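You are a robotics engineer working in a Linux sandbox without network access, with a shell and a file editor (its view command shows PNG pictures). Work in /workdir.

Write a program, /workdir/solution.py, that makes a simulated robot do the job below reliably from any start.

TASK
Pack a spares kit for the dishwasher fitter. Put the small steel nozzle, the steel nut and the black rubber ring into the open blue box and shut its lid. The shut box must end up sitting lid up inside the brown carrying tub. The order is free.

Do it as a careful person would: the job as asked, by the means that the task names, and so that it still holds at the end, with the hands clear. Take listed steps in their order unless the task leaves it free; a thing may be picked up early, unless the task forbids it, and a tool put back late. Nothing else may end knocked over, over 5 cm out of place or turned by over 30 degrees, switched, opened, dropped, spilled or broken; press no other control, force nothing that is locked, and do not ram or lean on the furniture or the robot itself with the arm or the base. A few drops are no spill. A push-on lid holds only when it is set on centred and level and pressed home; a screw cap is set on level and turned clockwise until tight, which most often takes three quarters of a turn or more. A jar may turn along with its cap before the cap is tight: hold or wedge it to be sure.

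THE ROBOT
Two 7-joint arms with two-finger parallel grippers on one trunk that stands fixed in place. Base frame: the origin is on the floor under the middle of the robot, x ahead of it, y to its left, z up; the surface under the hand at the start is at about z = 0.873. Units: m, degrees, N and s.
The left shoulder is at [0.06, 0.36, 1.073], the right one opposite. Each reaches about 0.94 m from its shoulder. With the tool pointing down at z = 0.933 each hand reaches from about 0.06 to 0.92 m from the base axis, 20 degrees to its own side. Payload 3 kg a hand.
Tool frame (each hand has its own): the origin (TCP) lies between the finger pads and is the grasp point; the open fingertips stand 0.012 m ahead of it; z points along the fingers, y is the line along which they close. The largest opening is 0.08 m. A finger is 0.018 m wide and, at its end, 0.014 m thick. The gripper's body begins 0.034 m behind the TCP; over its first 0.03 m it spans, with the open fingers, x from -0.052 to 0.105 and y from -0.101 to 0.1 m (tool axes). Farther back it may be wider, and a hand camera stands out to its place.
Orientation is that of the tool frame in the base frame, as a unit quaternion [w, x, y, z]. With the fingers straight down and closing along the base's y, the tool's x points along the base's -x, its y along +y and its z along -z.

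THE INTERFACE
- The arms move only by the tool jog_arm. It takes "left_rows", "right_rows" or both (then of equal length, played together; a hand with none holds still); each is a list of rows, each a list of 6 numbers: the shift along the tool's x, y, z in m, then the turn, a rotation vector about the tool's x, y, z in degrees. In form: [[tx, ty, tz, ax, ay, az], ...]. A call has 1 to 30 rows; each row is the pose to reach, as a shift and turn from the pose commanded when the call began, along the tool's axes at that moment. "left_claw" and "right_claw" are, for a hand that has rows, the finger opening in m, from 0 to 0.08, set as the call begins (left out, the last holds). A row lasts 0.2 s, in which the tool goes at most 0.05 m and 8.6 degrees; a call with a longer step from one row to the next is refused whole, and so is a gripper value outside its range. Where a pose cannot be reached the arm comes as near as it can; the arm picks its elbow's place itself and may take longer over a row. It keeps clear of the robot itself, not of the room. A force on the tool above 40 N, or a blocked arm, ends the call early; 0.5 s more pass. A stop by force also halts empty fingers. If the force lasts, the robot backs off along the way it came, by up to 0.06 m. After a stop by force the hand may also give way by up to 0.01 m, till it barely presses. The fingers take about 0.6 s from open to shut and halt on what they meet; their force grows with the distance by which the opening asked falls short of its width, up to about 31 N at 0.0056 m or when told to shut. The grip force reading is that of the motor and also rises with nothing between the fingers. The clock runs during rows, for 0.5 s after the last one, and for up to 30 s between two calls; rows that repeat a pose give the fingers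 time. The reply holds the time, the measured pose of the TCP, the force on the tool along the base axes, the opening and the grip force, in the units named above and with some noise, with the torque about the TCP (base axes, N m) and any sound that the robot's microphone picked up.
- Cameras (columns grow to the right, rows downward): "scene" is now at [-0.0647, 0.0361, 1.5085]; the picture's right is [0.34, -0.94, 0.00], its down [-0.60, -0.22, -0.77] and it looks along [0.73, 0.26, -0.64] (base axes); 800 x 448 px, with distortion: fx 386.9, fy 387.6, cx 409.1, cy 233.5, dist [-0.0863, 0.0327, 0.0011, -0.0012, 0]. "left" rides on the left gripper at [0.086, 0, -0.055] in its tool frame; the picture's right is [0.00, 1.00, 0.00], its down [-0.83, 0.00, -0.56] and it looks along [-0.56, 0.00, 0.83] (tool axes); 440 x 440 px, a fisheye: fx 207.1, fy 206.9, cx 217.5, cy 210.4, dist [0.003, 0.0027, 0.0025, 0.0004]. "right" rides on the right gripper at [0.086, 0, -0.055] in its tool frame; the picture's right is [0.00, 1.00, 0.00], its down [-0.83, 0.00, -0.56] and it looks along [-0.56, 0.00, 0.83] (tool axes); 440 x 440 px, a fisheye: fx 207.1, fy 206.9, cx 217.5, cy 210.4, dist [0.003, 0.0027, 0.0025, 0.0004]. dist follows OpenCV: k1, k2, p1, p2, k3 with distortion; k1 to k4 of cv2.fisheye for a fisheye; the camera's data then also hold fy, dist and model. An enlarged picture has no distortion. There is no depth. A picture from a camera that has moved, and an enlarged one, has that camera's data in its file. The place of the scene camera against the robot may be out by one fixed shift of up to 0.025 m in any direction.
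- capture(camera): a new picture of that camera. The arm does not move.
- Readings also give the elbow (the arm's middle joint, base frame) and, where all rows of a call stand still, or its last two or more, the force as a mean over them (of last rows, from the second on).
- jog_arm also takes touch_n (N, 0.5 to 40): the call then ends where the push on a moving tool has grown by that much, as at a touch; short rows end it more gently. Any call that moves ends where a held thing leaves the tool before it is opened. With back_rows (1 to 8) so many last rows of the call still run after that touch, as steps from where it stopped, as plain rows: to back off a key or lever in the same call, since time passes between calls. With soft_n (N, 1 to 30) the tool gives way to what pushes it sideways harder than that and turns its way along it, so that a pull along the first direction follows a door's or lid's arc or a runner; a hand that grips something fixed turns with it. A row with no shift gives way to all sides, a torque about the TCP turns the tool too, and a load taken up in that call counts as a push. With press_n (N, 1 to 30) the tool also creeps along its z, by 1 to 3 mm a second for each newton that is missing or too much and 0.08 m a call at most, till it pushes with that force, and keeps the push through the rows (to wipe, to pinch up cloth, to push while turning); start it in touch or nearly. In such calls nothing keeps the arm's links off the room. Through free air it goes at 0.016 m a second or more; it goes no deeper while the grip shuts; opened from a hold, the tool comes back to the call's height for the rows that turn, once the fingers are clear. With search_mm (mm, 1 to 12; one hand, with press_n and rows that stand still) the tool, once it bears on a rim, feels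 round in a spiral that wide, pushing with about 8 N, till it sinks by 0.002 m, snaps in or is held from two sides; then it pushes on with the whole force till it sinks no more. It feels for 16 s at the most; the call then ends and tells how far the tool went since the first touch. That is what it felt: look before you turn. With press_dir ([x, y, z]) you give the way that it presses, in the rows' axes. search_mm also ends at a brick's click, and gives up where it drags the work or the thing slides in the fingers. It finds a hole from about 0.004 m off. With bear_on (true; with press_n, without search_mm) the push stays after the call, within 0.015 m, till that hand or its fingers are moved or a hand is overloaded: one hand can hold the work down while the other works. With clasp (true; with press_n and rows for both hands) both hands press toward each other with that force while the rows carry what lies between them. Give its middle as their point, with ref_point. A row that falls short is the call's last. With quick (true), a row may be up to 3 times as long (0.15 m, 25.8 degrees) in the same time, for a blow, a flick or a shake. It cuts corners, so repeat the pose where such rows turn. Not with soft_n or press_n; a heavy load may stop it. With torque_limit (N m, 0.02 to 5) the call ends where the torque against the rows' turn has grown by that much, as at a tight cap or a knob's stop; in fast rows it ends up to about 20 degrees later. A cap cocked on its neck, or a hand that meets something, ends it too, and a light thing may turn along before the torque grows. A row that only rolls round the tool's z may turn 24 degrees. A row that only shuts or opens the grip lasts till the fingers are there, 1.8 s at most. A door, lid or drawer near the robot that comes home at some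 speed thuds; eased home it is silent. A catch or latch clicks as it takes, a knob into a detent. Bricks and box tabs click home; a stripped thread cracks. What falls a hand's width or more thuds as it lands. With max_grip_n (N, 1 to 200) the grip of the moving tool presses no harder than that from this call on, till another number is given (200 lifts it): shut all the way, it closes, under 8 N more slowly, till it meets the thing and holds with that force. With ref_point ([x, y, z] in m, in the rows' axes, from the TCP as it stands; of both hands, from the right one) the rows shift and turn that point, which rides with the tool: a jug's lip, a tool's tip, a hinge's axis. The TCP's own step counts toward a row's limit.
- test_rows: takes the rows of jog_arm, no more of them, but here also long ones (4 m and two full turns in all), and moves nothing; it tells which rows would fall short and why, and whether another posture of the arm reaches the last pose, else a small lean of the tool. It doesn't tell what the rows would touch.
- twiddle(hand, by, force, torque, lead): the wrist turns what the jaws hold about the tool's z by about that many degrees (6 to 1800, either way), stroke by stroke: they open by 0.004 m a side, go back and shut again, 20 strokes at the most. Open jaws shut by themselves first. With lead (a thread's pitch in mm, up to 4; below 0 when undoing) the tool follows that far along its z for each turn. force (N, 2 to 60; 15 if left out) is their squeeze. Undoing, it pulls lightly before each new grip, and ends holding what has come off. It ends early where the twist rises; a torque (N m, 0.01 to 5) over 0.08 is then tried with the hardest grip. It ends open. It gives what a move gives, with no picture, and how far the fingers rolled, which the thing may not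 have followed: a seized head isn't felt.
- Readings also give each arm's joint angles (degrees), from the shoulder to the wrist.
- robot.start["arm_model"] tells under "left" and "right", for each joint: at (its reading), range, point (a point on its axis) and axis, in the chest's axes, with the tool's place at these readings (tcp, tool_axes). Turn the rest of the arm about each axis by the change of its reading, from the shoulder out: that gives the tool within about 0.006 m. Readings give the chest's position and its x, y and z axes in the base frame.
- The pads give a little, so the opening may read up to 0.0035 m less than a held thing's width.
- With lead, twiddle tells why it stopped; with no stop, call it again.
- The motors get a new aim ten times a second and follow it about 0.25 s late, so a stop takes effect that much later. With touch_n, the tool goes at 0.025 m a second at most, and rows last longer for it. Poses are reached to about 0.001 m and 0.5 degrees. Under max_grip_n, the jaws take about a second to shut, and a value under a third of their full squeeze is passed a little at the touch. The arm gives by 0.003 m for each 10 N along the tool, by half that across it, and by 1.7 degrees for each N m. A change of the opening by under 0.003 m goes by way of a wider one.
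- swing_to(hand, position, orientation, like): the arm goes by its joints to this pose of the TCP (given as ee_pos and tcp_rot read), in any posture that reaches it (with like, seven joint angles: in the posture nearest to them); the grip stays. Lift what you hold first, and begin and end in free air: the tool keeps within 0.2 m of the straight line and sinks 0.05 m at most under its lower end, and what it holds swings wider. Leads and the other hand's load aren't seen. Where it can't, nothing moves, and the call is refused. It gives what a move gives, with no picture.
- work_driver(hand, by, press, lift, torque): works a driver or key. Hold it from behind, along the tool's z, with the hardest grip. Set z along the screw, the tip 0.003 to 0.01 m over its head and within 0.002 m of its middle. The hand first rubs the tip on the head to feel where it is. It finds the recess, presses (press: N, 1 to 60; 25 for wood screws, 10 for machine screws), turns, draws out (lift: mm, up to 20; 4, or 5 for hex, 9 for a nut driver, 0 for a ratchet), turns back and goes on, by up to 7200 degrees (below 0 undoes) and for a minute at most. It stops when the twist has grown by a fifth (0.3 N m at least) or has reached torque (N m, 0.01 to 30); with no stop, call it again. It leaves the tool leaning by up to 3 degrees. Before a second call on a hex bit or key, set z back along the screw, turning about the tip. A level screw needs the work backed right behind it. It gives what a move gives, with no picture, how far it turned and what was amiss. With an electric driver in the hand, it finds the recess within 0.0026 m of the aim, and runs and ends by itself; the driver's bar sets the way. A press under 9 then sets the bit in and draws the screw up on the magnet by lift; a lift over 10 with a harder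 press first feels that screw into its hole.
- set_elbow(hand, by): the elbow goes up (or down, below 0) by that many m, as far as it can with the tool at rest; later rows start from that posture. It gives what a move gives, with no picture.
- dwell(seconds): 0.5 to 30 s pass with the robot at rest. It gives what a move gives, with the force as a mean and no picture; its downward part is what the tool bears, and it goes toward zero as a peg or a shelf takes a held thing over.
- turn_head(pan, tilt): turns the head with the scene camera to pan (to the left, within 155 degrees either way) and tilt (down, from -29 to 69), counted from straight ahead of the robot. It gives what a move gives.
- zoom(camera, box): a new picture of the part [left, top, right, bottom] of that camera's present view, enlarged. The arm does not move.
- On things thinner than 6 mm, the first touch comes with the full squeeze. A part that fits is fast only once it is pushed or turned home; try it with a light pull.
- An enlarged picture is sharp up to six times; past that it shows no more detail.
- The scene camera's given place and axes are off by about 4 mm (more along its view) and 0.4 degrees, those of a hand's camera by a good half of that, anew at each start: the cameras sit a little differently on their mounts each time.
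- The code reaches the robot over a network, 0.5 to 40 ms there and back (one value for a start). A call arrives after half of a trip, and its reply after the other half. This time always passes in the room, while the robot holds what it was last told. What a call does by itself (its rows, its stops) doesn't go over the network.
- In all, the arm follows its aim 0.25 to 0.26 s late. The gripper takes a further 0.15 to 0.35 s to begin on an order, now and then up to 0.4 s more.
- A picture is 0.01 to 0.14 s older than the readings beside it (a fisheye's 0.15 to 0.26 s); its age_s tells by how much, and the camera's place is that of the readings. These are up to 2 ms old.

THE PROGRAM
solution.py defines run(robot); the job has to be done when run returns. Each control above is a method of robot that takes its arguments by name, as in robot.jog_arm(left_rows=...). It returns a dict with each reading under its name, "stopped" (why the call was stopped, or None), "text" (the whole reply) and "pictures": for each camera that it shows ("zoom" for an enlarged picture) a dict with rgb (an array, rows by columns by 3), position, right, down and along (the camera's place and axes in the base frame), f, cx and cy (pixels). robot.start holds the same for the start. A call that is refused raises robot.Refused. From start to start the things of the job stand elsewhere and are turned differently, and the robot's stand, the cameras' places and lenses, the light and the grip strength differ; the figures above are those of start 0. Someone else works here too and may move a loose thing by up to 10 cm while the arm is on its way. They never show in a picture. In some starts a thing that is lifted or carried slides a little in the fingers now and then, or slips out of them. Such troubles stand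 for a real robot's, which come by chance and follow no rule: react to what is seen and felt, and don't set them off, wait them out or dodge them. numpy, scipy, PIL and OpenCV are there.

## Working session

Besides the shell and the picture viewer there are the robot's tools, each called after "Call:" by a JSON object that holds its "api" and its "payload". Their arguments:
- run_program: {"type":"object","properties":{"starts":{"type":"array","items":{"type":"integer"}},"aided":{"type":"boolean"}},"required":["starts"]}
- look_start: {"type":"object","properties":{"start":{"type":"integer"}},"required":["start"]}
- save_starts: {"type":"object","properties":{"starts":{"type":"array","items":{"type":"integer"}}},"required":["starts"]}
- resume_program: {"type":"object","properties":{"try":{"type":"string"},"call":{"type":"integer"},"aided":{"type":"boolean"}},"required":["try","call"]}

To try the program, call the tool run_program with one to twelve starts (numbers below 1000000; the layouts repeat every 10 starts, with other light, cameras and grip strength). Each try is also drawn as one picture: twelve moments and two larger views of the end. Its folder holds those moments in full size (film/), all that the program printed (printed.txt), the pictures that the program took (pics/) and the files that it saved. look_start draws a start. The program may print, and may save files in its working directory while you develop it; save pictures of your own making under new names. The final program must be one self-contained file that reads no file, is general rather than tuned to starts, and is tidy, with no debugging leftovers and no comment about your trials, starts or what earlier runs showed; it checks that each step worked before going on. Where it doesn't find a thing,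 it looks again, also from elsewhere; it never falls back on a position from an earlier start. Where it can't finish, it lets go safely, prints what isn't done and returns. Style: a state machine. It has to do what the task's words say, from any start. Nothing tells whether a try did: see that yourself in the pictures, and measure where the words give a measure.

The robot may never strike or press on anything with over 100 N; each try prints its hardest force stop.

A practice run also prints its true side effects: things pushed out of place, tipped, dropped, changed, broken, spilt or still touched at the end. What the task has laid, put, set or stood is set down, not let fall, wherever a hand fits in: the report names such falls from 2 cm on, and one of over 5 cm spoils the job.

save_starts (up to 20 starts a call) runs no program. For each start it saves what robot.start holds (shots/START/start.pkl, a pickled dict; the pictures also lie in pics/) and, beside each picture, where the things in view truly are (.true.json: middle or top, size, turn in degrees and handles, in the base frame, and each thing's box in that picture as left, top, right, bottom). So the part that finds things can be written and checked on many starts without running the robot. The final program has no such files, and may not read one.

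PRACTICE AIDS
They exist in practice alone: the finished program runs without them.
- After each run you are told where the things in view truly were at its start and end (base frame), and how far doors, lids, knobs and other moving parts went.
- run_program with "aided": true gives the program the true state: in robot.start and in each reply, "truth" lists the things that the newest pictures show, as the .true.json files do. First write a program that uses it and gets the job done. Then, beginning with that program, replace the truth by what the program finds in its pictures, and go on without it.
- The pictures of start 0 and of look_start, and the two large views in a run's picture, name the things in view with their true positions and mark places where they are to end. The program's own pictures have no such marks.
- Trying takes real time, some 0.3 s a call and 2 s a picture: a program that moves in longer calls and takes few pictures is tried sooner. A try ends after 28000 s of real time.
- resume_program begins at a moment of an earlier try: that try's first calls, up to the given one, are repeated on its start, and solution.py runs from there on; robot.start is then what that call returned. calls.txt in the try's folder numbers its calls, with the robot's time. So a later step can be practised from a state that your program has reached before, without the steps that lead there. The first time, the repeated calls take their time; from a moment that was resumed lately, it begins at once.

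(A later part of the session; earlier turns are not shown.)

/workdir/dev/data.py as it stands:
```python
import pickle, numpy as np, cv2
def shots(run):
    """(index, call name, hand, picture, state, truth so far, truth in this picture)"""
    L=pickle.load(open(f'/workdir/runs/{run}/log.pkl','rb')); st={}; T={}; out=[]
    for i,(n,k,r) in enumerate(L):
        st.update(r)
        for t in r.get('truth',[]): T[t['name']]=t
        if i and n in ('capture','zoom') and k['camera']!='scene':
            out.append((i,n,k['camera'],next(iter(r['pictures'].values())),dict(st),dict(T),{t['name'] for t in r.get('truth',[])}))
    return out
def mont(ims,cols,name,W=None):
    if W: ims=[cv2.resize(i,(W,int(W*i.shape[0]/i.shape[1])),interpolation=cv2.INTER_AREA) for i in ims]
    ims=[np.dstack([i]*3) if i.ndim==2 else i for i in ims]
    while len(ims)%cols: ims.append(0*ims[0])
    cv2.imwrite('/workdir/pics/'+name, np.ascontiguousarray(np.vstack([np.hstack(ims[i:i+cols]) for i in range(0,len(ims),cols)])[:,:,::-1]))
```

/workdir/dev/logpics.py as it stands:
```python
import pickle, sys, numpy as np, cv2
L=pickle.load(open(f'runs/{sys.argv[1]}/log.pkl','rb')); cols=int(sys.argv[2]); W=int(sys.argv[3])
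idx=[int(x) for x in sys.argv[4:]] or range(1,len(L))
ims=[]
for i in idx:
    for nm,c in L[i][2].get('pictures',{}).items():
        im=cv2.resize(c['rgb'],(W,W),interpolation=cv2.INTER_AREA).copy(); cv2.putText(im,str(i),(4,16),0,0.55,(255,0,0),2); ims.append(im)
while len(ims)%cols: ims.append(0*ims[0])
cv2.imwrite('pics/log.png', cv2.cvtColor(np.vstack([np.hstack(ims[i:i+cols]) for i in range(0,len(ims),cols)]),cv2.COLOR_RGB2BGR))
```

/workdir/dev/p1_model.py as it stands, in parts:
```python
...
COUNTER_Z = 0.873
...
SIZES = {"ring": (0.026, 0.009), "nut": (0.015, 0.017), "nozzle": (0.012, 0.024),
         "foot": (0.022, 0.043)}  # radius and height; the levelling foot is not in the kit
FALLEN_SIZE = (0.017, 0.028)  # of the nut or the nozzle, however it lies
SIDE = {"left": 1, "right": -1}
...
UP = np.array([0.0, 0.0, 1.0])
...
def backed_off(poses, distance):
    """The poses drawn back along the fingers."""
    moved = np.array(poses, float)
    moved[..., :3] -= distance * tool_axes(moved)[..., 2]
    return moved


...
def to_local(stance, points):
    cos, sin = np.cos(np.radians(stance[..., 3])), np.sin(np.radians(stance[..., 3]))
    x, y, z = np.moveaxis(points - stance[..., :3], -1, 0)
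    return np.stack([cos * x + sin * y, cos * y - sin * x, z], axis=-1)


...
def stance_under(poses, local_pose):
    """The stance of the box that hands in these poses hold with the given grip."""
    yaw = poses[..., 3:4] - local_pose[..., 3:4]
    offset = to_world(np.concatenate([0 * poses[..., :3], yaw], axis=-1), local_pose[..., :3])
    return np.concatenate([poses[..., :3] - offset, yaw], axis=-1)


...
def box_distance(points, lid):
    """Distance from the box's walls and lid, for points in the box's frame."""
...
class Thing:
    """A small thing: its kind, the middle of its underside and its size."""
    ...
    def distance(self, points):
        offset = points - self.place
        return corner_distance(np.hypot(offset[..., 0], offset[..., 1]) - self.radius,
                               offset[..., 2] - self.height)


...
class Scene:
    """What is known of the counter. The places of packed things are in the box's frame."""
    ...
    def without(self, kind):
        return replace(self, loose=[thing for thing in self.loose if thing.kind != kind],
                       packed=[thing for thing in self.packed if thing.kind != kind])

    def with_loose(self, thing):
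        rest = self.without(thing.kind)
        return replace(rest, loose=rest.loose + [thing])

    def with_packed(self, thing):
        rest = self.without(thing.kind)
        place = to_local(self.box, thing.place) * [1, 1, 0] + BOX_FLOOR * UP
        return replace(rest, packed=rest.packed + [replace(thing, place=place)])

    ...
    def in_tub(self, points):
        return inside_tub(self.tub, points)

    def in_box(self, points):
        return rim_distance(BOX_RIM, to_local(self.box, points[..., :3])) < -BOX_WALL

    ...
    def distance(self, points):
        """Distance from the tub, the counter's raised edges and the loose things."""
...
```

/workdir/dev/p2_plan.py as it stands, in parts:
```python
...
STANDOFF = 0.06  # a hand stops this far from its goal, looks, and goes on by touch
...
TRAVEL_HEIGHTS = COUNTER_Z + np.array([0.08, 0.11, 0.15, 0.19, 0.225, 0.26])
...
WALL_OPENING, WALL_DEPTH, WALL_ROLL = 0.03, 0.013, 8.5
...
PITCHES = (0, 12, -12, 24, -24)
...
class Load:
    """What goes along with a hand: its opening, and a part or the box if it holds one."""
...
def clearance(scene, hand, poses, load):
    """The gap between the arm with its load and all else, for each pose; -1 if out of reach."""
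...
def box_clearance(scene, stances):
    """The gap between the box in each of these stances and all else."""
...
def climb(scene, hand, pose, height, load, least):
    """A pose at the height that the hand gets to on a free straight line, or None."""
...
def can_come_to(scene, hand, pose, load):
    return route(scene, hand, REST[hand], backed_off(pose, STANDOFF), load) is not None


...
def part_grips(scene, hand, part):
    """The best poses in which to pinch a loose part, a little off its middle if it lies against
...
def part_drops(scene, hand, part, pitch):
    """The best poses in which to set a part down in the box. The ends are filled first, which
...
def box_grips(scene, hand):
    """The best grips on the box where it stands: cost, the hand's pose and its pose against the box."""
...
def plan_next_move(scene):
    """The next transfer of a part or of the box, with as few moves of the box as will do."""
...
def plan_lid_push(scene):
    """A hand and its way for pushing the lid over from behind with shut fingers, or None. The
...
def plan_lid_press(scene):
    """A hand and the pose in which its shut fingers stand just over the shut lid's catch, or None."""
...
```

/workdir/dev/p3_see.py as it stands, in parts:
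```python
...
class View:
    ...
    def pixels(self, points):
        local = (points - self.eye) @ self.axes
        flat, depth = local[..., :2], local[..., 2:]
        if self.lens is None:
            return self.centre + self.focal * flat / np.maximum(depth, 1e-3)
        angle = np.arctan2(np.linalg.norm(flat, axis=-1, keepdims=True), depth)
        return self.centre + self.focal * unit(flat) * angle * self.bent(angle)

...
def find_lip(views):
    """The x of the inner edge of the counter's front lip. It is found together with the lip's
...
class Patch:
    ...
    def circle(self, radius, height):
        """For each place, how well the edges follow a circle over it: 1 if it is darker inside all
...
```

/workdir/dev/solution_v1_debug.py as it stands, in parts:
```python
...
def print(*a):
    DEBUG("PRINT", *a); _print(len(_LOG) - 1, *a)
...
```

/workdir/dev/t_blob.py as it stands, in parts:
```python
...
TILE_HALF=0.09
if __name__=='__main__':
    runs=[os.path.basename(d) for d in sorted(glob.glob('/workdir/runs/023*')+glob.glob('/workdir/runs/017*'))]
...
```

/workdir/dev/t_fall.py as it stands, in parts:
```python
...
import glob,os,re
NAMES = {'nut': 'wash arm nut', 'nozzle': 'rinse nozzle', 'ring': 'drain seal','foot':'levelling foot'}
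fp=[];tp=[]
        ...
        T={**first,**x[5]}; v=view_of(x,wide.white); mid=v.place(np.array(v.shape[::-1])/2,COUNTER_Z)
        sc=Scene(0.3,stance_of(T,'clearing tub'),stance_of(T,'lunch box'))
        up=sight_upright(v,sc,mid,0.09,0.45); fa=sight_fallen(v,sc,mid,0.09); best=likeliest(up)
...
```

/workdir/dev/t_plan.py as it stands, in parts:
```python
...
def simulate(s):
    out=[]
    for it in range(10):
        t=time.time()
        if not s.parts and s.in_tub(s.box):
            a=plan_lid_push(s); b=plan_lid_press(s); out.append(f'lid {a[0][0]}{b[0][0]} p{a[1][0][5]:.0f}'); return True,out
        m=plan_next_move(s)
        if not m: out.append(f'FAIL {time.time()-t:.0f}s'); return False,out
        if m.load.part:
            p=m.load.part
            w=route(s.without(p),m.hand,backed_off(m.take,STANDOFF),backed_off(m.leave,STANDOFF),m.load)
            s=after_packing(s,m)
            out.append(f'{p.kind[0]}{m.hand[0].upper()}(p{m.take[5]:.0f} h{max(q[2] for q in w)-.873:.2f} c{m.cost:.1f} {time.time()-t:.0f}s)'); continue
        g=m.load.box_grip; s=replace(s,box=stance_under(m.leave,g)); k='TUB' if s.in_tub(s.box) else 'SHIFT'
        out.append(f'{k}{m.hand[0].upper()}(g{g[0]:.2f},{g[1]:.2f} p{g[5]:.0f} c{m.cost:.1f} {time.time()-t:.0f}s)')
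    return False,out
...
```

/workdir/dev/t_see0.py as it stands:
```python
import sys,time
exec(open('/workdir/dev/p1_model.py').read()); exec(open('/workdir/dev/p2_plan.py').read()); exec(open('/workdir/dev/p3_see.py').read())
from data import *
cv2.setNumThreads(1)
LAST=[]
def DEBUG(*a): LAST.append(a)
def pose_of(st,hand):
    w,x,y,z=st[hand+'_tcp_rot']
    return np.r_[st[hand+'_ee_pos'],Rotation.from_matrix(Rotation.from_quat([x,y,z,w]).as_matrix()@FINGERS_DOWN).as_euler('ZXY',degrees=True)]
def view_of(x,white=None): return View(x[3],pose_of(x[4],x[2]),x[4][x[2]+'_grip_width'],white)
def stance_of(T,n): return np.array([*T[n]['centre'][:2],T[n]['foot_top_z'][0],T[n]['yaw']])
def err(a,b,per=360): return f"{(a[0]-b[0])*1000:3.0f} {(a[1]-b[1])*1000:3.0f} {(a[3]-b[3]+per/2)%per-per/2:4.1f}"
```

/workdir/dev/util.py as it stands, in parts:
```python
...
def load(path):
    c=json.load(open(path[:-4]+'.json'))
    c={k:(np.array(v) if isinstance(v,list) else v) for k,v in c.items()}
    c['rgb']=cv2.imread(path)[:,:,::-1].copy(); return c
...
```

```bash
cd /workdir; sed -n 1,135p runs/024_start20/trace.txt | grep -v "^tile\|zoom" | cut -c1-200
```

```text
STATE survey
   1 2.300 r [0.368 -0.459 1.250 0.000 0.000 0.000] F [-0.2, 0.5, 0.2] w 0.080 0.100  
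   2 3.600 l [0.560 0.362 1.240 0.000 0.000 0.000] F [0.3, -0.4, -0.7] w 0.080 0.000  
   3 capture 
   4 6.200 l [0.600 0.077 1.239 0.000 0.000 0.000] F [-0.3, 0.3, 0.3] w 0.080 0.000  
   5 capture 
   6 9.600 l [0.371 0.463 1.250 0.000 0.000 0.000] F [0.1, 0.2, 0.9] w 0.080 0.200  
   7 12.100 r [0.480 -0.161 1.238 -0.000 0.000 0.000] F [0.9, 0.0, -0.3] w 0.080 0.000  
   8 capture 
   9 14.700 r [0.602 -0.420 1.240 -0.000 0.000 0.000] F [-0.2, -0.9, 0.6] w 0.080 0.000  
   10 capture 
tub 0.023 [0.649 0.351 0.873 94.0]
box 0.033 [0.642 -0.065 0.873 114.1] 105.000 0.316 [0.601 -0.094 0.873 380.5] 0.000
   11 28.400 r [0.617 -0.182 1.242 89.8 0.162 0.162] F [0.5, -0.7, 0.9] w 0.080 0.000  
   12 capture 
   20 37.100 r [0.621 -0.464 1.241 90.0 0.000 0.000] F [-0.2, 0.3, -0.2] w 0.080 0.000  
   21 capture 
   28 46.600 r [0.559 0.105 1.237 90.0 0.000 0.000] F [-0.4, -0.8, -0.1] w 0.080 0.100  
   29 capture 
STATE choose
STATE reach
move left box [0.702 -0.038 0.903 -65.9 -8.5 0.000] [0.644 0.417 0.908 4.0 -8.5 0.000] None
   31 54.100 r [0.373 -0.462 1.247 0.000 0.115 -0.115] F [-0.6, -0.2, 0.6] w 0.080 0.000  
   32 58.400 l [0.654 -0.002 1.100 -66.0 -8.5 -0.181] F [0.3, -0.3, 0.6] w 0.030 0.100  
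   33 65.000 l [0.704 -0.032 0.966 -66.0 -8.5 -0.181] F [-0.3, 0.8, 0.4] w 0.030 0.000  
   34 66.000 l [0.711 -0.035 0.962 -65.8 -8.5 0.402] F [0.6, -0.7, -0.7] w 0.030 0.100  
   35 capture 
box 0.018 [0.659 0.009 0.873 137.5] 105.000
PRINT reach: the box or its lid is not where it should be
STATE recover
   36 69.500 l [0.718 -0.031 1.020 -65.8 -8.5 0.402] F [-0.2, -0.4, 0.7] w 0.030 0.000  
   37 74.700 l [0.371 0.461 1.252 0.229 0.000 0.000] F [0.2, -0.1, 0.4] w 0.030 0.000  
   38 76.200 l [0.371 0.461 1.252 0.115 0.000 0.000] F [-0.4, -0.1, 0.4] w 0.030 0.000  
STATE survey
   39 78.300 l [0.560 0.358 1.240 0.229 0.000 0.000] F [-0.2, -0.5, 0.5] w 0.030 0.000  
   40 capture 
   41 80.900 l [0.599 0.080 1.240 -0.229 -0.115 -0.000] F [0.0, -0.4, -0.1] w 0.030 0.000  
   42 capture 
   43 84.200 l [0.369 0.459 1.252 -0.229 -0.229 -0.000] F [0.5, -1.0, 0.0] w 0.030 0.000  
   44 87.000 r [0.477 -0.157 1.244 0.115 0.115 -0.000] F [0.4, -0.1, 0.6] w 0.080 0.000  
   45 capture 
   46 89.500 r [0.602 -0.423 1.241 0.115 0.114 -0.115] F [-0.3, 0.2, 0.8] w 0.080 0.000  
   47 capture 
tub 0.022 [0.648 0.352 0.873 94.2]
box 0.035 [0.657 0.007 0.873 137.9] 105.000 0.348 [0.620 -0.033 0.873 222.4] 0.000
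   48 101.100 r [0.560 -0.274 1.237 -0.115 0.000 -0.115] F [0.1, 0.0, -0.1] w 0.080 0.000  
   49 capture 
STATE choose
STATE reach
move right ring [0.441 -0.268 0.888 -15.0 0.000 12.0] [0.701 -0.003 0.892 72.9 0.000 12.0] True
   55 109.800 r [0.451 -0.270 1.098 -14.9 -0.295 12.0] F [0.1, -0.6, -0.4] w 0.070 0.200  
   56 116.300 r [0.454 -0.274 0.952 -14.9 -0.309 12.1] F [-0.2, 0.2, 0.3] w 0.070 0.100  
   57 117.300 r [0.453 -0.271 0.948 -15.4 0.335 12.1] F [0.8, -0.5, -0.5] w 0.070 0.000  
   58 capture 
near ring 0.755 [0.444 -0.269]
shift [0.003 -0.001 0.000 0.000 0.000 0.000] [0.018]
STATE grip
   60 118.700 r [0.456 -0.271 0.947 -14.9 -0.039 11.8] F [-0.8, 0.1, -0.2] w 0.070 0.000  
   61 121.800 r [0.446 -0.268 0.892 -14.9 -0.039 11.8] F [0.2, 0.3, 0.7] w 0.070 0.000  
   62 124.600 r [0.445 -0.269 0.887 -14.9 0.030 12.2] F [0.1, 0.7, -0.5] w 0.070 0.000 stopped in row 11 (right hand): the force on the tool changed by as much as was asked; the commanded 
   63 129.100 r [0.445 -0.269 0.887 -14.9 0.030 12.2] F [0.0, -0.7, 0.6] w 0.041 0.900  
   64 130.600 r [0.456 -0.272 0.947 -14.9 0.030 12.2] F [0.2, 0.0, -0.5] w 0.041 1.000  
STATE carry
   65 136.200 r [0.641 -0.029 1.097 72.4 -0.180 11.8] F [0.1, 0.0, -0.1] w 0.041 0.400  
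   66 142.700 r [0.700 0.004 0.966 72.9 -0.130 11.8] F [-0.2, 0.9, -0.7] w 0.041 1.300  
   67 144.000 r [0.704 0.009 0.950 72.9 0.307 12.2] F [0.3, -0.5, 0.1] w 0.041 0.900  
   68 capture 
box 0.045 [0.659 0.002 0.873 138.1] 105.000
STATE put_down
   69 145.500 r [0.707 0.003 0.950 72.9 -0.063 11.9] F [0.1, 0.4, 0.0] w 0.041 0.500  
   70 148.800 r [0.704 -0.007 0.900 73.5 0.065 12.0] F [0.8, 0.0, 0.1] w 0.041 1.000  
   71 150.800 r [0.704 -0.007 0.897 73.6 -0.384 12.3] F [-0.9, -0.2, 2.1] w 0.036 0.200 stopped in row 7 (right hand): the force on the tool changed by as much as was asked; the commanded  
   72 151.400 r [0.705 -0.007 0.898 73.2 -0.008 12.3] F [-0.5, 0.6, 2.3] w 0.029 0.300  
   73 153.400 r [0.705 -0.008 0.897 73.2 0.059 12.4] F [0.3, -0.5, 0.5] w 0.058 0.100  
   74 154.900 r [0.708 0.004 0.956 73.2 -0.008 12.3] F [-1.8, 0.0, 0.5] w 0.058 0.000  
STATE inspect
   75 160.000 r [0.679 0.011 1.169 0.115 0.000 0.115] F [-0.2, 0.0, 0.2] w 0.058 0.100  
   76 capture 
box 0.023 [0.657 0.006 0.873 138.0] 105.000
STATE choose
PRINT choose: no free way was found for the next move
STATE recover
   78 163.900 r [0.679 0.011 1.169 0.115 0.000 0.115] F [0.5, 0.8, 0.2] w 0.030 0.100  
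STATE survey
   79 167.800 r [0.367 -0.461 1.249 0.115 0.000 0.115] F [0.2, 0.7, -0.1] w 0.030 0.100  
   80 169.900 l [0.561 0.360 1.237 -0.229 -0.229 -0.000] F [0.3, -0.8, 0.3] w 0.030 0.000  
   81 capture 
   82 172.500 l [0.600 0.079 1.241 -0.001 0.344 0.229] F [-0.8, -0.8, 0.6] w 0.030 0.100  
   83 capture 
   84 175.800 l [0.368 0.461 1.250 0.344 -0.000 -0.115] F [-0.2, 0.4, 0.7] w 0.030 0.000  
   85 178.600 r [0.483 -0.159 1.242 -0.000 0.000 -0.344] F [-0.3, 0.1, 0.3] w 0.030 0.100  
   86 capture 
   87 181.100 r [0.600 -0.421 1.237 -0.344 0.115 -0.229] F [0.5, -0.2, -0.2] w 0.030 0.000  
   88 capture 
```

```bash
cd /workdir; python dev/logpics.py 024_start20 4 400 3 5 8 10 35 40 42 45; grep -n "PRINT\|^move\|^box\|STATE lift" runs/024_start24/trace.txt | cut -c1-200 | head -60
```

```text
13:box 0.034 [0.567 -0.238 0.873 88.6] 105.000 0.265 [0.529 -0.230 0.873 353.2] 0.000
100:move left box [0.544 -0.136 0.903 -181.4 8.5 -12.0] [0.573 0.170 0.908 2.6 8.5 -12.0] None
106:box 0.025 [0.572 -0.237 0.873 87.7] 105.000
118:PRINT carry: injected
135:box 0.038 [0.588 -0.220 0.873 93.9] 105.000 0.254 [0.548 -0.218 0.873 -3.4] 0.000
162:move right box [0.610 -0.321 0.903 3.9 8.5 24.0] [0.507 0.290 0.908 182.7 8.5 24.0] None
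166:box 0.020 [0.591 -0.219 0.873 94.0] 105.000
177:PRINT carry: the right hand fell short of its goal
203:box 0.037 [0.587 -0.222 0.873 94.3] 105.000 0.252 [0.548 -0.218 0.873 177.2] 0.000
228:move right box [0.610 -0.322 0.903 4.3 8.5 24.0] [0.508 0.291 0.908 182.7 8.5 24.0] None
232:box 0.020 [0.589 -0.220 0.873 93.9] 105.000
243:PRINT carry: the right hand fell short of its goal
268:box 0.037 [0.588 -0.224 0.873 93.5] 105.000 0.255 [0.547 -0.220 0.873 356.0] 0.000
293:move right box [0.609 -0.324 0.903 3.5 8.5 24.0] [0.508 0.290 0.908 182.9 8.5 24.0] None
297:box 0.019 [0.590 -0.222 0.873 93.9] 105.000
308:PRINT carry: the right hand fell short of its goal
333:box 0.036 [0.588 -0.226 0.873 93.8] 105.000 0.254 [0.548 -0.220 0.873 175.8] 0.000
356:move right box [0.610 -0.327 0.903 3.8 8.5 24.0] [0.508 0.290 0.908 182.8 8.5 24.0] None
360:box 0.021 [0.589 -0.224 0.873 93.8] 105.000
371:PRINT carry: the right hand fell short of its goal
397:box 0.036 [0.588 -0.227 0.873 93.8] 105.000 0.253 [0.548 -0.224 0.873 -4.4] 0.000
420:move left box [0.577 -0.126 0.903 -176.2 8.5 0.000] [0.553 0.169 0.908 2.7 8.5 0.000] None
425:box 0.026 [0.592 -0.227 0.873 93.0] 105.000
447:box 0.019 [0.544 0.273 0.878 273.1] 105.000
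451:move right ring [0.513 -0.464 0.886 60.0 0.000 0.000] [0.536 0.233 0.895 28.1 0.000 0.000] True
471:box 0.068 [0.543 0.267 0.878 273.1] 105.000
483:box 0.022 [0.544 0.274 0.878 273.0] 105.000
489:move right nut [0.491 -0.399 0.886 105.0 0.000 0.000] [0.521 0.283 0.895 133.0 0.000 0.000] True
510:box 0.059 [0.546 0.270 0.878 272.9] 105.000
523:box 0.037 [0.544 0.274 0.878 272.8] 105.000
529:move right nozzle [0.550 -0.064 0.888 75.0 0.000 -12.0] [0.519 0.333 0.897 52.8 0.000 -12.0] True
550:PRINT carry: injected
567:box 0.055 [0.544 0.274 0.878 272.9] 105.000 0.462 [0.581 0.271 0.878 4.9] 0.000
593:PRINT choose: no free way was found for the next move
608:box 0.056 [0.544 0.275 0.878 272.7] 105.000 0.462 [0.582 0.268 0.878 185.1] 0.000
632:PRINT choose: no free way was found for the next move
647:box 0.054 [0.544 0.275 0.878 272.5] 105.000 0.463 [0.581 0.267 0.878 365.3] 0.000
671:PRINT choose: no free way was found for the next move
686:box 0.056 [0.544 0.274 0.878 272.9] 105.000 0.462 [0.582 0.269 0.878 186.5] 0.000
710:PRINT choose: no free way was found for the next move
725:box 0.055 [0.544 0.274 0.878 273.0] 105.000 0.464 [0.583 0.268 0.878 366.0] 0.000
749:PRINT choose: no free way was found for the next move
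764:box 0.054 [0.544 0.274 0.878 272.9] 105.000 0.465 [0.582 0.271 0.878 186.9] 0.000
788:PRINT choose: no free way was found for the next move
803:box 0.054 [0.544 0.274 0.878 273.0] 105.000 0.465 [0.581 0.270 0.878 185.6] 0.000
827:PRINT choose: no free way was found for the next move
830:PRINT Not done: the nozzle is not in the box; the lid is not pressed shut.
```

View /workdir/pics/log.png

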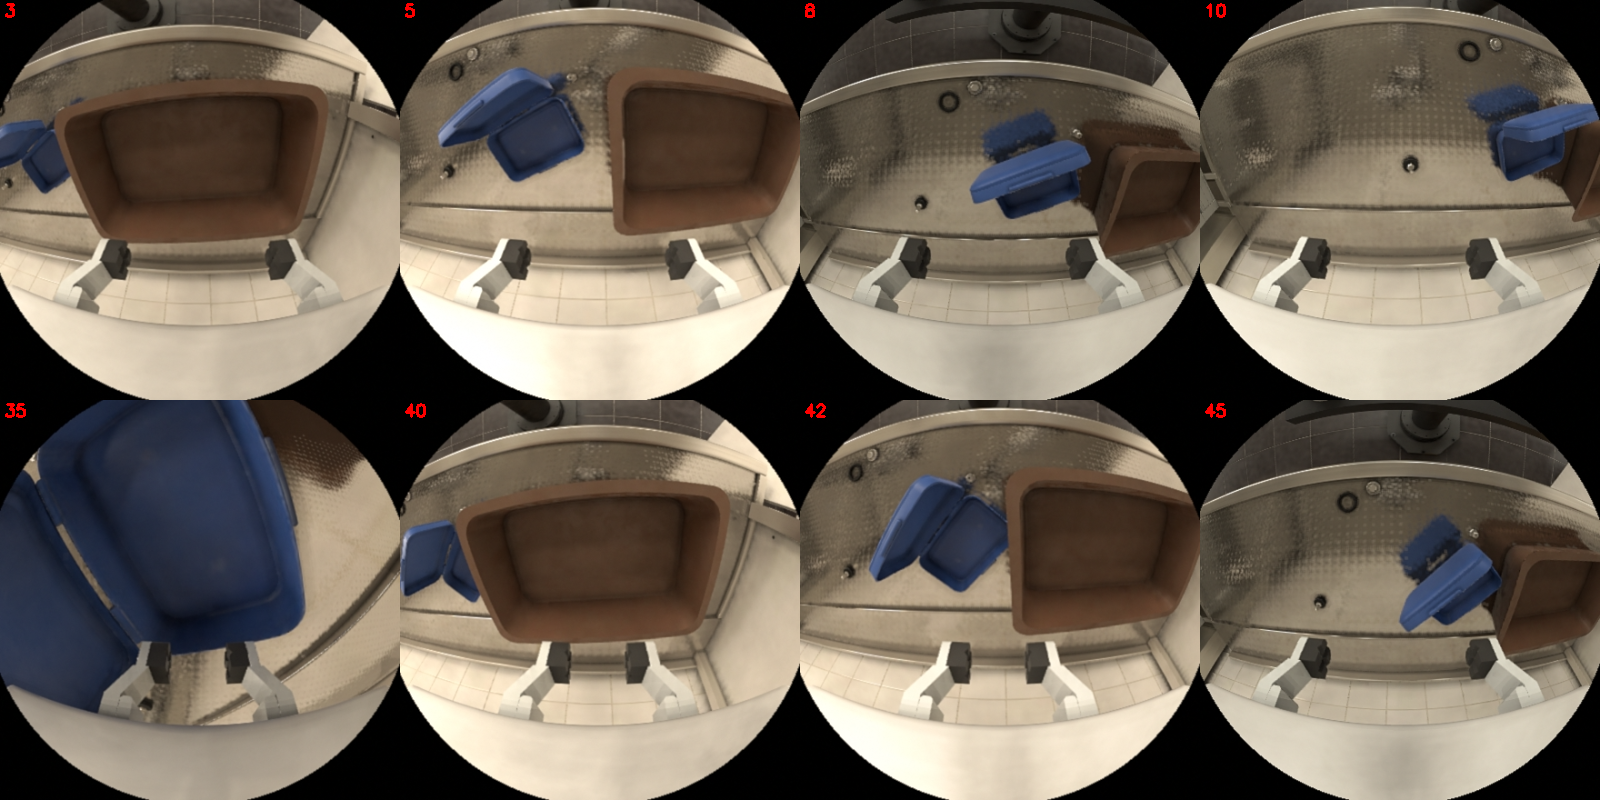

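```bash
cd /workdir; python - <<'P'
import pickle
L=pickle.load(open('runs/024_start20/log.pkl','rb'))
for i,(n,k,r) in enumerate(L[:42]):
    for t in r.get('truth',[]):
        if t['name']=='lunch box': print(i,n,r.get('t'),t['centre'],t['yaw'], r.get('heard'))
P
sed -n 160,180p runs/024_start24/trace.txt | cut -c1-200;  python - <<'P'
import pickle
L=pickle.load(open('/workdir/runs/024_start24/log.pkl','rb'))
for i in (113,114,115): print(i,L[i][0],L[i][2]['text'][:900],'\n')
P
```

```text
0 start 0.0 [0.647, -0.067, 0.894] 114.0 None
1 jog_arm 2.3 [0.647, -0.067, 0.894] 114.0 None
2 jog_arm 3.6 [0.647, -0.067, 0.894] 114.0 None
3 capture None [0.647, -0.067, 0.894] 114.0 None
4 jog_arm 6.2 [0.647, -0.067, 0.894] 114.0 None
5 capture None [0.647, -0.067, 0.894] 114.0 None
6 jog_arm 9.6 [0.647, -0.067, 0.894] 114.0 None
7 jog_arm 12.1 [0.647, -0.067, 0.894] 114.0 None
8 capture None [0.647, -0.067, 0.894] 114.0 None
9 jog_arm 14.7 [0.647, -0.067, 0.894] 114.0 None
10 capture None [0.647, -0.067, 0.894] 114.0 None
11 jog_arm 28.4 [0.647, -0.067, 0.894] 114.0 None
12 capture None [0.647, -0.067, 0.894] 114.0 None
13 zoom None [0.647, -0.067, 0.894] 114.0 None
14 zoom None [0.647, -0.067, 0.894] 114.0 None
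15 zoom None [0.647, -0.067, 0.894] 114.0 None
16 zoom None [0.647, -0.067, 0.894] 114.0 None
17 zoom None [0.647, -0.067, 0.894] 114.0 None
18 zoom None [0.647, -0.067, 0.894] 114.0 None
19 zoom None [0.647, -0.067, 0.894] 114.0 None
20 jog_arm 37.1 [0.647, -0.067, 0.894] 114.0 None
21 capture None [0.647, -0.067, 0.894] 114.0 None
22 zoom None [0.647, -0.067, 0.894] 114.0 None
23 zoom None [0.647, -0.067, 0.894] 114.0 None
24 zoom None [0.647, -0.067, 0.894] 114.0 None
25 zoom None [0.647, -0.067, 0.894] 114.0 None
26 zoom None [0.647, -0.067, 0.894] 114.0 None
27 zoom None [0.647, -0.067, 0.894] 114.0 None
28 jog_arm 46.6 [0.647, -0.067, 0.894] 114.0 None
29 capture None [0.647, -0.067, 0.894] 114.0 None
30 zoom None [0.647, -0.067, 0.894] 114.0 None
31 jog_arm 54.1 [0.647, -0.067, 0.894] 114.0 None
32 jog_arm 58.4 [0.647, -0.067, 0.894] 114.0 None
33 jog_arm 65.0 [0.661, 0.006, 0.894] 138.0 None
34 jog_arm 66.0 [0.661, 0.006, 0.894] 138.0 None
35 capture None [0.661, 0.006, 0.894] 138.0 None
36 jog_arm 69.5 [0.661, 0.006, 0.894] 138.0 None
37 jog_arm 74.7 [0.661, 0.006, 0.894] 138.0 None
38 jog_arm 76.2 [0.661, 0.006, 0.894] 138.0 None
39 jog_arm 78.3 [0.661, 0.006, 0.894] 138.0 None
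40 capture None [0.661, 0.006, 0.894] 138.0 None
41 jog_arm 80.9 [0.661, 0.006, 0.894] 138.0 None
STATE choose
STATE reach
move right box [0.610 -0.321 0.903 3.9 8.5 24.0] [0.507 0.290 0.908 182.7 8.5 24.0] None
   106 197.400 r [0.633 -0.328 1.099 3.7 8.5 23.9] F [-0.5, 0.4, 0.7] w 0.029 0.000  
   107 203.900 r [0.634 -0.327 0.958 3.7 8.4 23.8] F [0.2, -0.5, -0.5] w 0.029 0.000  
   108 capture 
box 0.020 [0.591 -0.219 0.873 94.0] 105.000
shift [0.003 0.002 0.000 0.085 0.000 0.000] [0.010]
STATE grip
   109 205.500 r [0.638 -0.326 0.957 4.2 8.5 24.4] F [-0.5, 0.1, -0.2] w 0.029 0.000  
   110 208.700 r [0.614 -0.319 0.907 4.3 8.4 23.9] F [0.3, 0.7, 0.0] w 0.029 0.100  
   111 210.400 r [0.613 -0.319 0.902 3.7 8.4 23.9] F [-1.0, 0.0, -1.0] w 0.029 0.100  
   112 212.300 r [0.613 -0.319 0.902 3.7 8.2 23.8] F [-0.8, 1.3, 0.0] w 0.003 33.800  
   113 213.800 r [0.637 -0.326 0.957 3.7 8.9 24.3] F [0.5, -0.1, -1.8] w 0.003 34.100  
STATE carry
   114 220.500 r [0.499 0.223 1.064 162.0 8.1 23.3] F [0.5, -0.5, -2.1] w 0.003 33.400  
   115 221.600 r [0.487 0.273 1.062 176.0 8.8 24.3] F [-0.2, -0.7, -1.7] w 0.003 33.700  {'right hand out of reach, approached as far as the arm can': 'row 3 (row 3: the arm would meet the other arm; 
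PRINT carry: the right hand fell short of its goal
STATE recover
   116 223.100 r [0.488 0.274 1.063 175.8 8.8 24.7] F [-0.5, -1.1, -2.7] w 0.003 33.900  
   117 223.800 r [0.488 0.274 1.063 175.8 8.8 24.7] F [-0.3, 0.0, -2.9] w 0.003 34.100  {'right hand out of reach, approached as far as the arm can': 'row 1 (row 1: the arm would meet the other arm; s
113 jog_arm t: 213.8
left_ee_pos: [0.3694, 0.4591, 1.2496]
left_tcp_rot: [-0.001, -0.001, 1.0, 0.0]
left_contact_force: [-0.4, -0.3, 0.3]
left_mean force: [0.08, -0.06, -0.04]
left_torque: [0.02, -0.04, -0.01]
left_grip_width: 0.0302
left_finger_force: 0.0
left_joint angles: [9.3, -43.6, -17.2, 129.3, -11.8, 93.1, -3.8]
left_elbow: [-0.0922, 0.4125, 1.3581]
right_ee_pos: [0.6375, -0.3262, 0.9567]
right_tcp_rot: [-0.212, -0.048, 0.974, 0.069]
right_contact_force: [0.5, -0.1, -1.8]
right_mean force: [-0.33, 0.13, -2.39]
right_torque: [-0.2, -0.13, 0.03]
right_grip_width: 0.0029
right_finger_force: 34.1
right_joint angles: [-24.2, 30.3, 30.1, 95.6, -5.8, 82.4, 1.9]
right_elbow: [0.2765, -0.4114, 1.3089]
right joints allow a turn about the tool's z of: [120.0, -240.0]
chest position: [0.0, -0.0001, 1.073]
chest axes: [[1.0, 0.0, -0.0001], [0.0, 1.0, 0.0001], [0.0001, -0.0001, 1.0]]
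head pan, tilt: [4.1, 

114 jog_arm t: 220.5
left_ee_pos: [0.3694, 0.4591, 1.2496]
left_tcp_rot: [-0.002, -0.001, 1.0, 0.0]
left_contact_force: [0.4, 0.1, 0.2]
left_torque: [0.02, -0.01, -0.02]
left_grip_width: 0.0302
left_finger_force: 0.0
left_joint angles: [9.3, -43.6, -17.2, 129.3, -11.8, 93.1, -3.8]
left_elbow: [-0.0922, 0.4125, 1.3581]
right_ee_pos: [0.4991, 0.2231, 1.0637]
right_tcp_rot: [0.1, 0.967, -0.139, 0.188]
right_contact_force: [0.5, -0.5, -2.1]
right_torque: [0.32, -0.01, 0.01]
right_grip_width: 0.0029
right_finger_force: 33.4
right_joint angles: [28.4, 47.7, 53.2, 65.7, -59.4, 92.3, -86.9]
right_elbow: [0.2624, -0.1749, 1.2485]
right joints allow a turn about the tool's z of: [210.0, -120.0]
chest position: [0.0001, -0.0, 1.073]
chest axes: [[1.0, 0.0, -0.0001], [0.0, 1.0, 0.0], [0.0001, 0.0, 1.0]]
head pan, tilt: [4.1, 45.9] 

115 jog_arm t: 221.6
left_ee_pos: [0.3692, 0.4595, 1.2495]
left_tcp_rot: [-0.001, -0.002, 1.0, 0.0]
left_contact_force: [0.0, -0.1, 0.7]
left_torque: [-0.03, 0.03, 0.02]
left_grip_width: 0.0302
left_finger_force: 0.1
left_joint angles: [9.2, -43.7, -17.2, 129.3, -11.8, 93.1, -3.9]
left_elbow: [-0.0922, 0.4125, 1.3581]
right_ee_pos: [0.4875, 0.2733, 1.0623]
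right_tcp_rot: [0.082, 0.975, -0.018, 0.207]
right_contact_force: [-0.2, -0.7, -1.7]
right_torque: [0.24, 0.11, 0.03]
right_grip_width: 0.0029
right_finger_force: 33.7
right_joint angles: [35.2, 51.9, 51.8, 58.5, -63.7, 89.6, -99.1]
right_elbow: [0.2531, -0.1467, 1.2247]
right hand out of reach, approached as far as the arm can: row 3 (row 3: the arm would meet the other arm; short by 0.025 m and 7.0 degrees)
right joints allow a turn about the tool's z of: [0.0, -110.0]
chest position: [0.0, -0.0, 1.073]
chest axes: [[1.0, 0.0001, 0.0], [-0.0001, 
```

```bash
cd /workdir/dev; cat > t_mc.py <<'P'
import sys,time,pickle,os
os.environ['OMP_NUM_THREADS']='1'; os.environ['OPENBLAS_NUM_THREADS']='1'
exec(open('/workdir/dev/p1_model.py').read()); exec(open('/workdir/dev/p2_plan.py').read())
def DEBUG(*a): pass
NAMES = {'nut': 'wash arm nut', 'nozzle': 'rinse nozzle', 'ring': 'drain seal','foot':'levelling foot'}
def layouts():
    if os.path.exists('/tmp/layouts.pkl'): return pickle.load(open('/tmp/layouts.pkl','rb'))
    from t_see0 import shots,view_of,find_lip
    out=[]
    for n in range(10):
        L=pickle.load(open(f'/workdir/runs/017_start2{n}/log.pkl','rb')); T={}
        for l in L:
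            for t in l[2].get('truth',[]): T.setdefault(t['name'],t)
        run=('018' if n<2 else '019')+f'_start3{n}'
        out.append((find_lip([view_of(x) for x in shots(run)[:4]]),T))
    pickle.dump(out,open('/tmp/layouts.pkl','wb')); return out
def scene_of(n):
    lip,T=layouts()[n]
    st=lambda n: np.array([*T[n]['centre'][:2],COUNTER_Z,T[n]['yaw']])
    return Scene(lip,st('clearing tub'),st('lunch box'),loose=[Thing(k,np.array([*T[v]['centre'][:2],COUNTER_Z]),*SIZES[k]) for k,v in NAMES.items() if v in T])
def perturb(sc,what,rng,gap=0.012,far=0.1):
    for _ in range(300):
        a=rng.uniform(0,2*np.pi); d=rng.uniform(0.4*far,far)*np.array([np.cos(a),np.sin(a),0])
        if what=='box':
            new=replace(sc,box=sc.box+np.r_[d,rng.uniform(-30,30)])
            if box_clearance(new,new.box[None])[0]+0.01>gap and not new.in_tub(new.box): return new
        else:
            t=[t for t in sc.loose if t.kind==what][0]; t=replace(t,place=t.place+d); rest=sc.without(what)
            p=t.place+0.01*UP
            if min(rest.distance(p),box_distance(to_local(sc.box,p),105))>t.radius+gap and not sc.in_tub(p) and not sc.in_box(p): return sc.with_loose(t)
    return sc
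def simulate(sc,rng,what=None,when=0,**k):
    log=[]
    for step in range(12):
        if sc.in_tub(sc.box) and not sc.parts:
            ok=bool(plan_lid_push(sc) and plan_lid_press(sc)); return ok,log+([] if ok else ['LID']),sc
        m=plan_next_move(sc)
        if not m: return False,log+['STUCK'],sc
        kind=m.load.kind
        if what and step>=when and not sc.in_tub(sc.box) and (what=='box' or kind!='box'):
            sc=perturb(sc,'box' if what=='box' else kind,rng,**k); log.append('*'+('box' if what=='box' else kind)); what=None; continue
        if m.load.part: sc=sc.with_packed(replace(m.load.part,place=m.leave[:3]+np.r_[rng.normal(0,0.003,2),0]))
        else: sc=replace(sc,box=stance_under(m.leave,m.load.box_grip)+np.r_[rng.normal(0,0.003,2),0,rng.normal(0,0.7)])
        log.append(m.hand[0]+'.'+kind+('T' if sc.in_tub(sc.box) else ''))
    return False,log+['LOOP'],sc
def dump(sc): return dict(lip_x=sc.lip_x,tub=sc.tub,box=sc.box,lid=sc.lid,loose=[vars(t) for t in sc.loose],packed=[vars(t) for t in sc.packed])
def undump(d): return Scene(**{**d,'loose':[Thing(**t) for t in d['loose']],'packed':[Thing(**t) for t in d['packed']]})
def one(i):
    rng=np.random.default_rng(i); t=time.time()
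    what=(None,'box','part','box')[(i//10)%4] if i<40 else ('box','part','box')[(i//10)%3]
    ok,log,sc=simulate(scene_of(i%10),rng,what,0 if (i//10)%2 else rng.integers(0,4))
    print(i,'ok  ' if ok else 'FAIL',' '.join(log),f'{time.time()-t:.0f}s',flush=True)
    if not ok: pickle.dump(dump(sc),open(f'/tmp/stuck_{i}.pkl','wb'))
    return ok
if __name__=='__main__':
    layouts()
    from multiprocessing import Pool
    with Pool(2) as p: r=p.map(one,eval(sys.argv[1]),1)
    print(sum(r),'of',len(r))
P
rm -f /tmp/stuck_*; timeout 570 python t_mc.py "range(40)"
```

```text
0 ok   l.boxT l.ringT l.nutT l.nozzleT 4s
1 ok   r.box r.ring r.nut r.nozzle l.boxT 4s
2 ok   r.ring r.nut l.nozzle l.boxT 1s
3 ok   r.box r.ring r.nut r.nozzle l.boxT 6s
4 ok   l.boxT r.ringT r.nutT r.nozzleT 6s
6 ok   r.boxT r.ringT l.nutT r.nozzleT 2s
7 ok   r.ring r.nut r.nozzle l.boxT 1s
5 ok   r.box r.ring r.nut r.nozzle l.boxT 4s
9 ok   r.ring r.nut r.nozzle l.boxT 2s
8 ok   r.box r.ring r.nut r.nozzle r.boxT 5s
10 ok   *box r.ring r.nut r.nozzle l.boxT 4s
12 ok   *box r.ring l.boxT l.nutT l.nozzleT 3s
11 ok   *box r.box r.ring r.nut r.nozzle l.boxT 6s
13 ok   *box r.box r.ring r.nut r.nozzle l.boxT 9s
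14 ok   *box l.boxT r.ringT r.nutT r.nozzleT 10s
15 ok   *box r.ring r.nut r.nozzle r.boxT 4s
16 ok   *box r.ring r.nut r.nozzle r.boxT 3s
17 ok   *box l.box r.ring r.nut r.nozzle l.boxT 3s
19 ok   *box r.ring l.nut r.nozzle l.boxT 2s
18 ok   *box r.box r.ring r.nut r.nozzle r.boxT 9s
20 ok   l.boxT l.ringT l.nutT l.boxT l.nozzleT 5s
22 ok   r.ring r.nut l.nozzle l.boxT 2s
21 ok   r.box *ring r.ring r.nut r.nozzle l.boxT 4s
23 ok   r.box *ring r.ring r.nut r.nozzle r.boxT 7s
24 ok   l.boxT r.ringT r.nutT r.nozzleT 6s
26 ok   r.boxT r.ringT r.nozzleT l.nutT 3s
25 ok   r.box r.ring *nut r.nut r.nozzle l.boxT 5s
27 ok   *ring r.ring r.nut r.nozzle l.boxT 2s
29 ok   r.ring r.nut r.nozzle l.boxT 2s
28 ok   r.box r.ring *nut r.nut r.nozzle r.boxT 5s
30 ok   *box l.ring l.nut r.nozzle l.boxT 4s
32 ok   *box r.ring l.boxT l.nutT l.nozzleT 3s
31 ok   *box r.box r.ring r.nut r.nozzle l.boxT 6s
33 ok   *box r.box r.ring r.nut r.nozzle l.boxT 10s
34 ok   *box r.boxT r.ringT r.nutT r.nozzleT 10s
35 ok   *box r.ring r.nut r.nozzle l.boxT 4s
36 ok   *box r.ring r.nut r.nozzle r.boxT 2s
37 ok   *box r.ring r.nut r.nozzle r.boxT 2s
39 ok   *box r.ring r.nut r.nozzle l.boxT 2s
38 ok   *box r.box r.ring r.nut r.nozzle r.boxT 8s
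40 of 40
```

View /workdir/runs/024_start24/film.png

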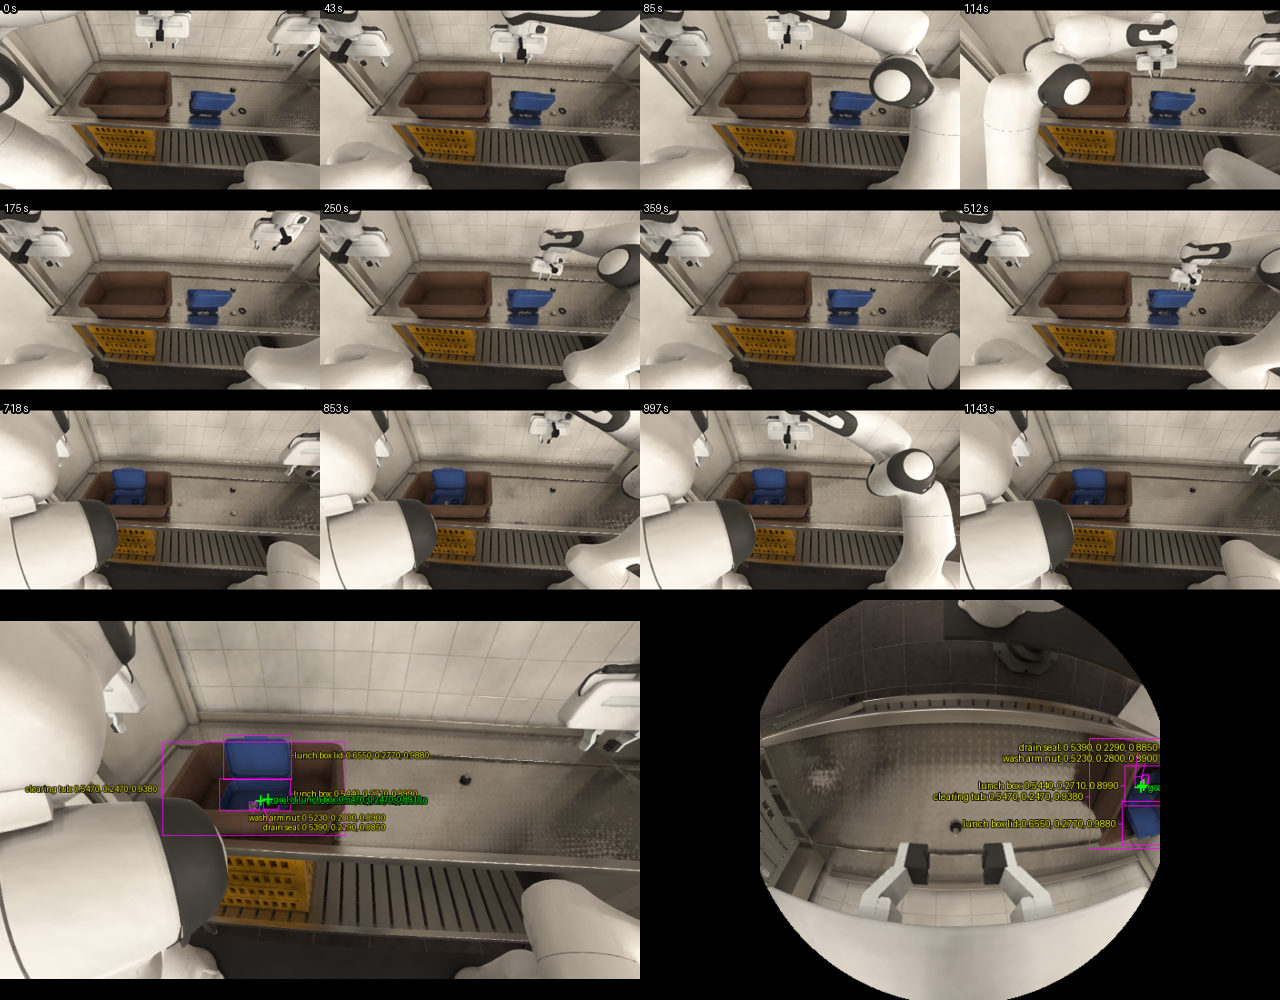

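```bash
cd /workdir/dev; grep "^tile" ../runs/024_start20/trace.txt | sed -n 15,22p | cut -c1-250; cat > t_st.py <<'P'
from t_mc import *
sc=scene_of(0); sc=replace(sc,box=np.array([0.657,0.006,0.873,138.0]))
ring=[t for t in sc.loose if t.kind=='ring'][0]
print(sc.lip_x, 'box clearance',box_clearance(sc,sc.box[None])+0.01)
m=plan_next_move(sc); print(m.load.kind,m.hand,to_local(sc.box,m.leave[:3]))
sc=sc.with_packed(replace(ring,place=np.array([0.703,-0.008,0.877]))); print(sc.packed)
for p in sc.parts:
    for h in SIDE:
        g=part_grips(sc,h,p); print(p.kind,h,len(g),sorted({x[1][5] for x in g}),{pt:len(part_drops(sc,h,p,pt)) for pt in PITCHES})
for h in SIDE:
    G=box_grips(sc,h); print(h,len(G))
    for c,take,grip in G[:8]:
        L=Load(WALL_OPENING,box_grip=grip); s=backed_off(take,STANDOFF)
        print('  ',grip.round(3),clearance(sc,h,np.array([take,backed_off(take,0.03),s]),L).round(3),can_come_to(sc,h,take,Load(WALL_OPENING)),[climb(sc,h,s,z,L,-0.005) is not None for z in TRAVEL_HEIGHTS])
print(plan_next_move(sc))
P
python t_st.py
```

```text
tile [0.490 -0.180 0.873] ring 0.821 [0.441 -0.268] nut 0.744 [0.412 -0.208] nut 0.645 [0.442 -0.269] nut~ 0.301 [0.413 -0.209] nozzle~ 0.301 [0.413 -0.209] nut~ 0.400 [0.444 -0.268] nozzle~ 0.400 [0.444 -0.268]
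tile [0.510 -0.360 0.873] ring 0.818 [0.442 -0.268] nut 0.664 [0.442 -0.269] nut~ 0.400 [0.444 -0.268] nozzle~ 0.400 [0.444 -0.268]
tile [0.670 -0.240 0.873]
tile [0.650 -0.420 0.873] foot 0.660 [0.720 -0.388]
tile [0.530 -0.070 0.873] nozzle 0.617 [0.509 0.027]
tile [0.657 0.006 0.877] ring 0.810 [0.703 -0.006] nut 0.660 [0.703 -0.006]
tile [0.508 -0.140 0.873] nut 0.723 [0.413 -0.207] nut~ 0.296 [0.413 -0.209] nozzle~ 0.296 [0.413 -0.209]
tile [0.608 -0.320 0.873]
0.3940000000000002 box clearance [-0.01480979]
nut right [-0.06       -0.01        0.01910898]
[Thing(kind='ring', place=array([-0.04355249, -0.02037598,  0.004     ]), radius=0.026, height=0.009, upright=True)]
nut left 12 [np.float64(-12.0), np.float64(0.0), np.float64(12.0), np.float64(24.0)] {0: 0, 12: 0, -12: 0, 24: 0, -24: 0}
nut right 12 [np.float64(-24.0), np.float64(-12.0), np.float64(0.0), np.float64(12.0), np.float64(24.0)] {0: 0, 12: 0, -12: 0, 24: 0, -24: 0}
nozzle left 0 [] {0: 0, 12: 0, -12: 0, 24: 0, -24: 0}
nozzle right 0 [] {0: 0, 12: 0, -12: 0, 24: 0, -24: 0}
left 0
right 0
None
```

```bash
cd /workdir/dev; timeout 560 python t_mc.py "range(40,220)" | grep -v " ok "
```

```text
180 of 180
```

```bash
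cd /workdir/dev; cat > t_room.py <<'P'
from t_see0 import *
ims=[]
for n in range(10):
    run=('018' if n<2 else '019')+f'_start3{n}'; x=shots(run)[0]; v=view_of(x); im=x[3]['rgb'].copy()
    for y in (0.5,0.6,0.7,0.8):
        for p in v.pixels(np.array([[xx,y,COUNTER_Z] for xx in np.arange(0.3,0.9,0.02)])): cv2.circle(im,tuple(np.round(p).astype(int)),1,(0,255,0) if y!=0.6 else (255,0,0),-1)
    cv2.putText(im,str(n),(3,20),0,0.7,(255,0,0),2); ims.append(im)
mont(ims,4,'room.png')
P
python t_room.py
```

```text
(no output)
```

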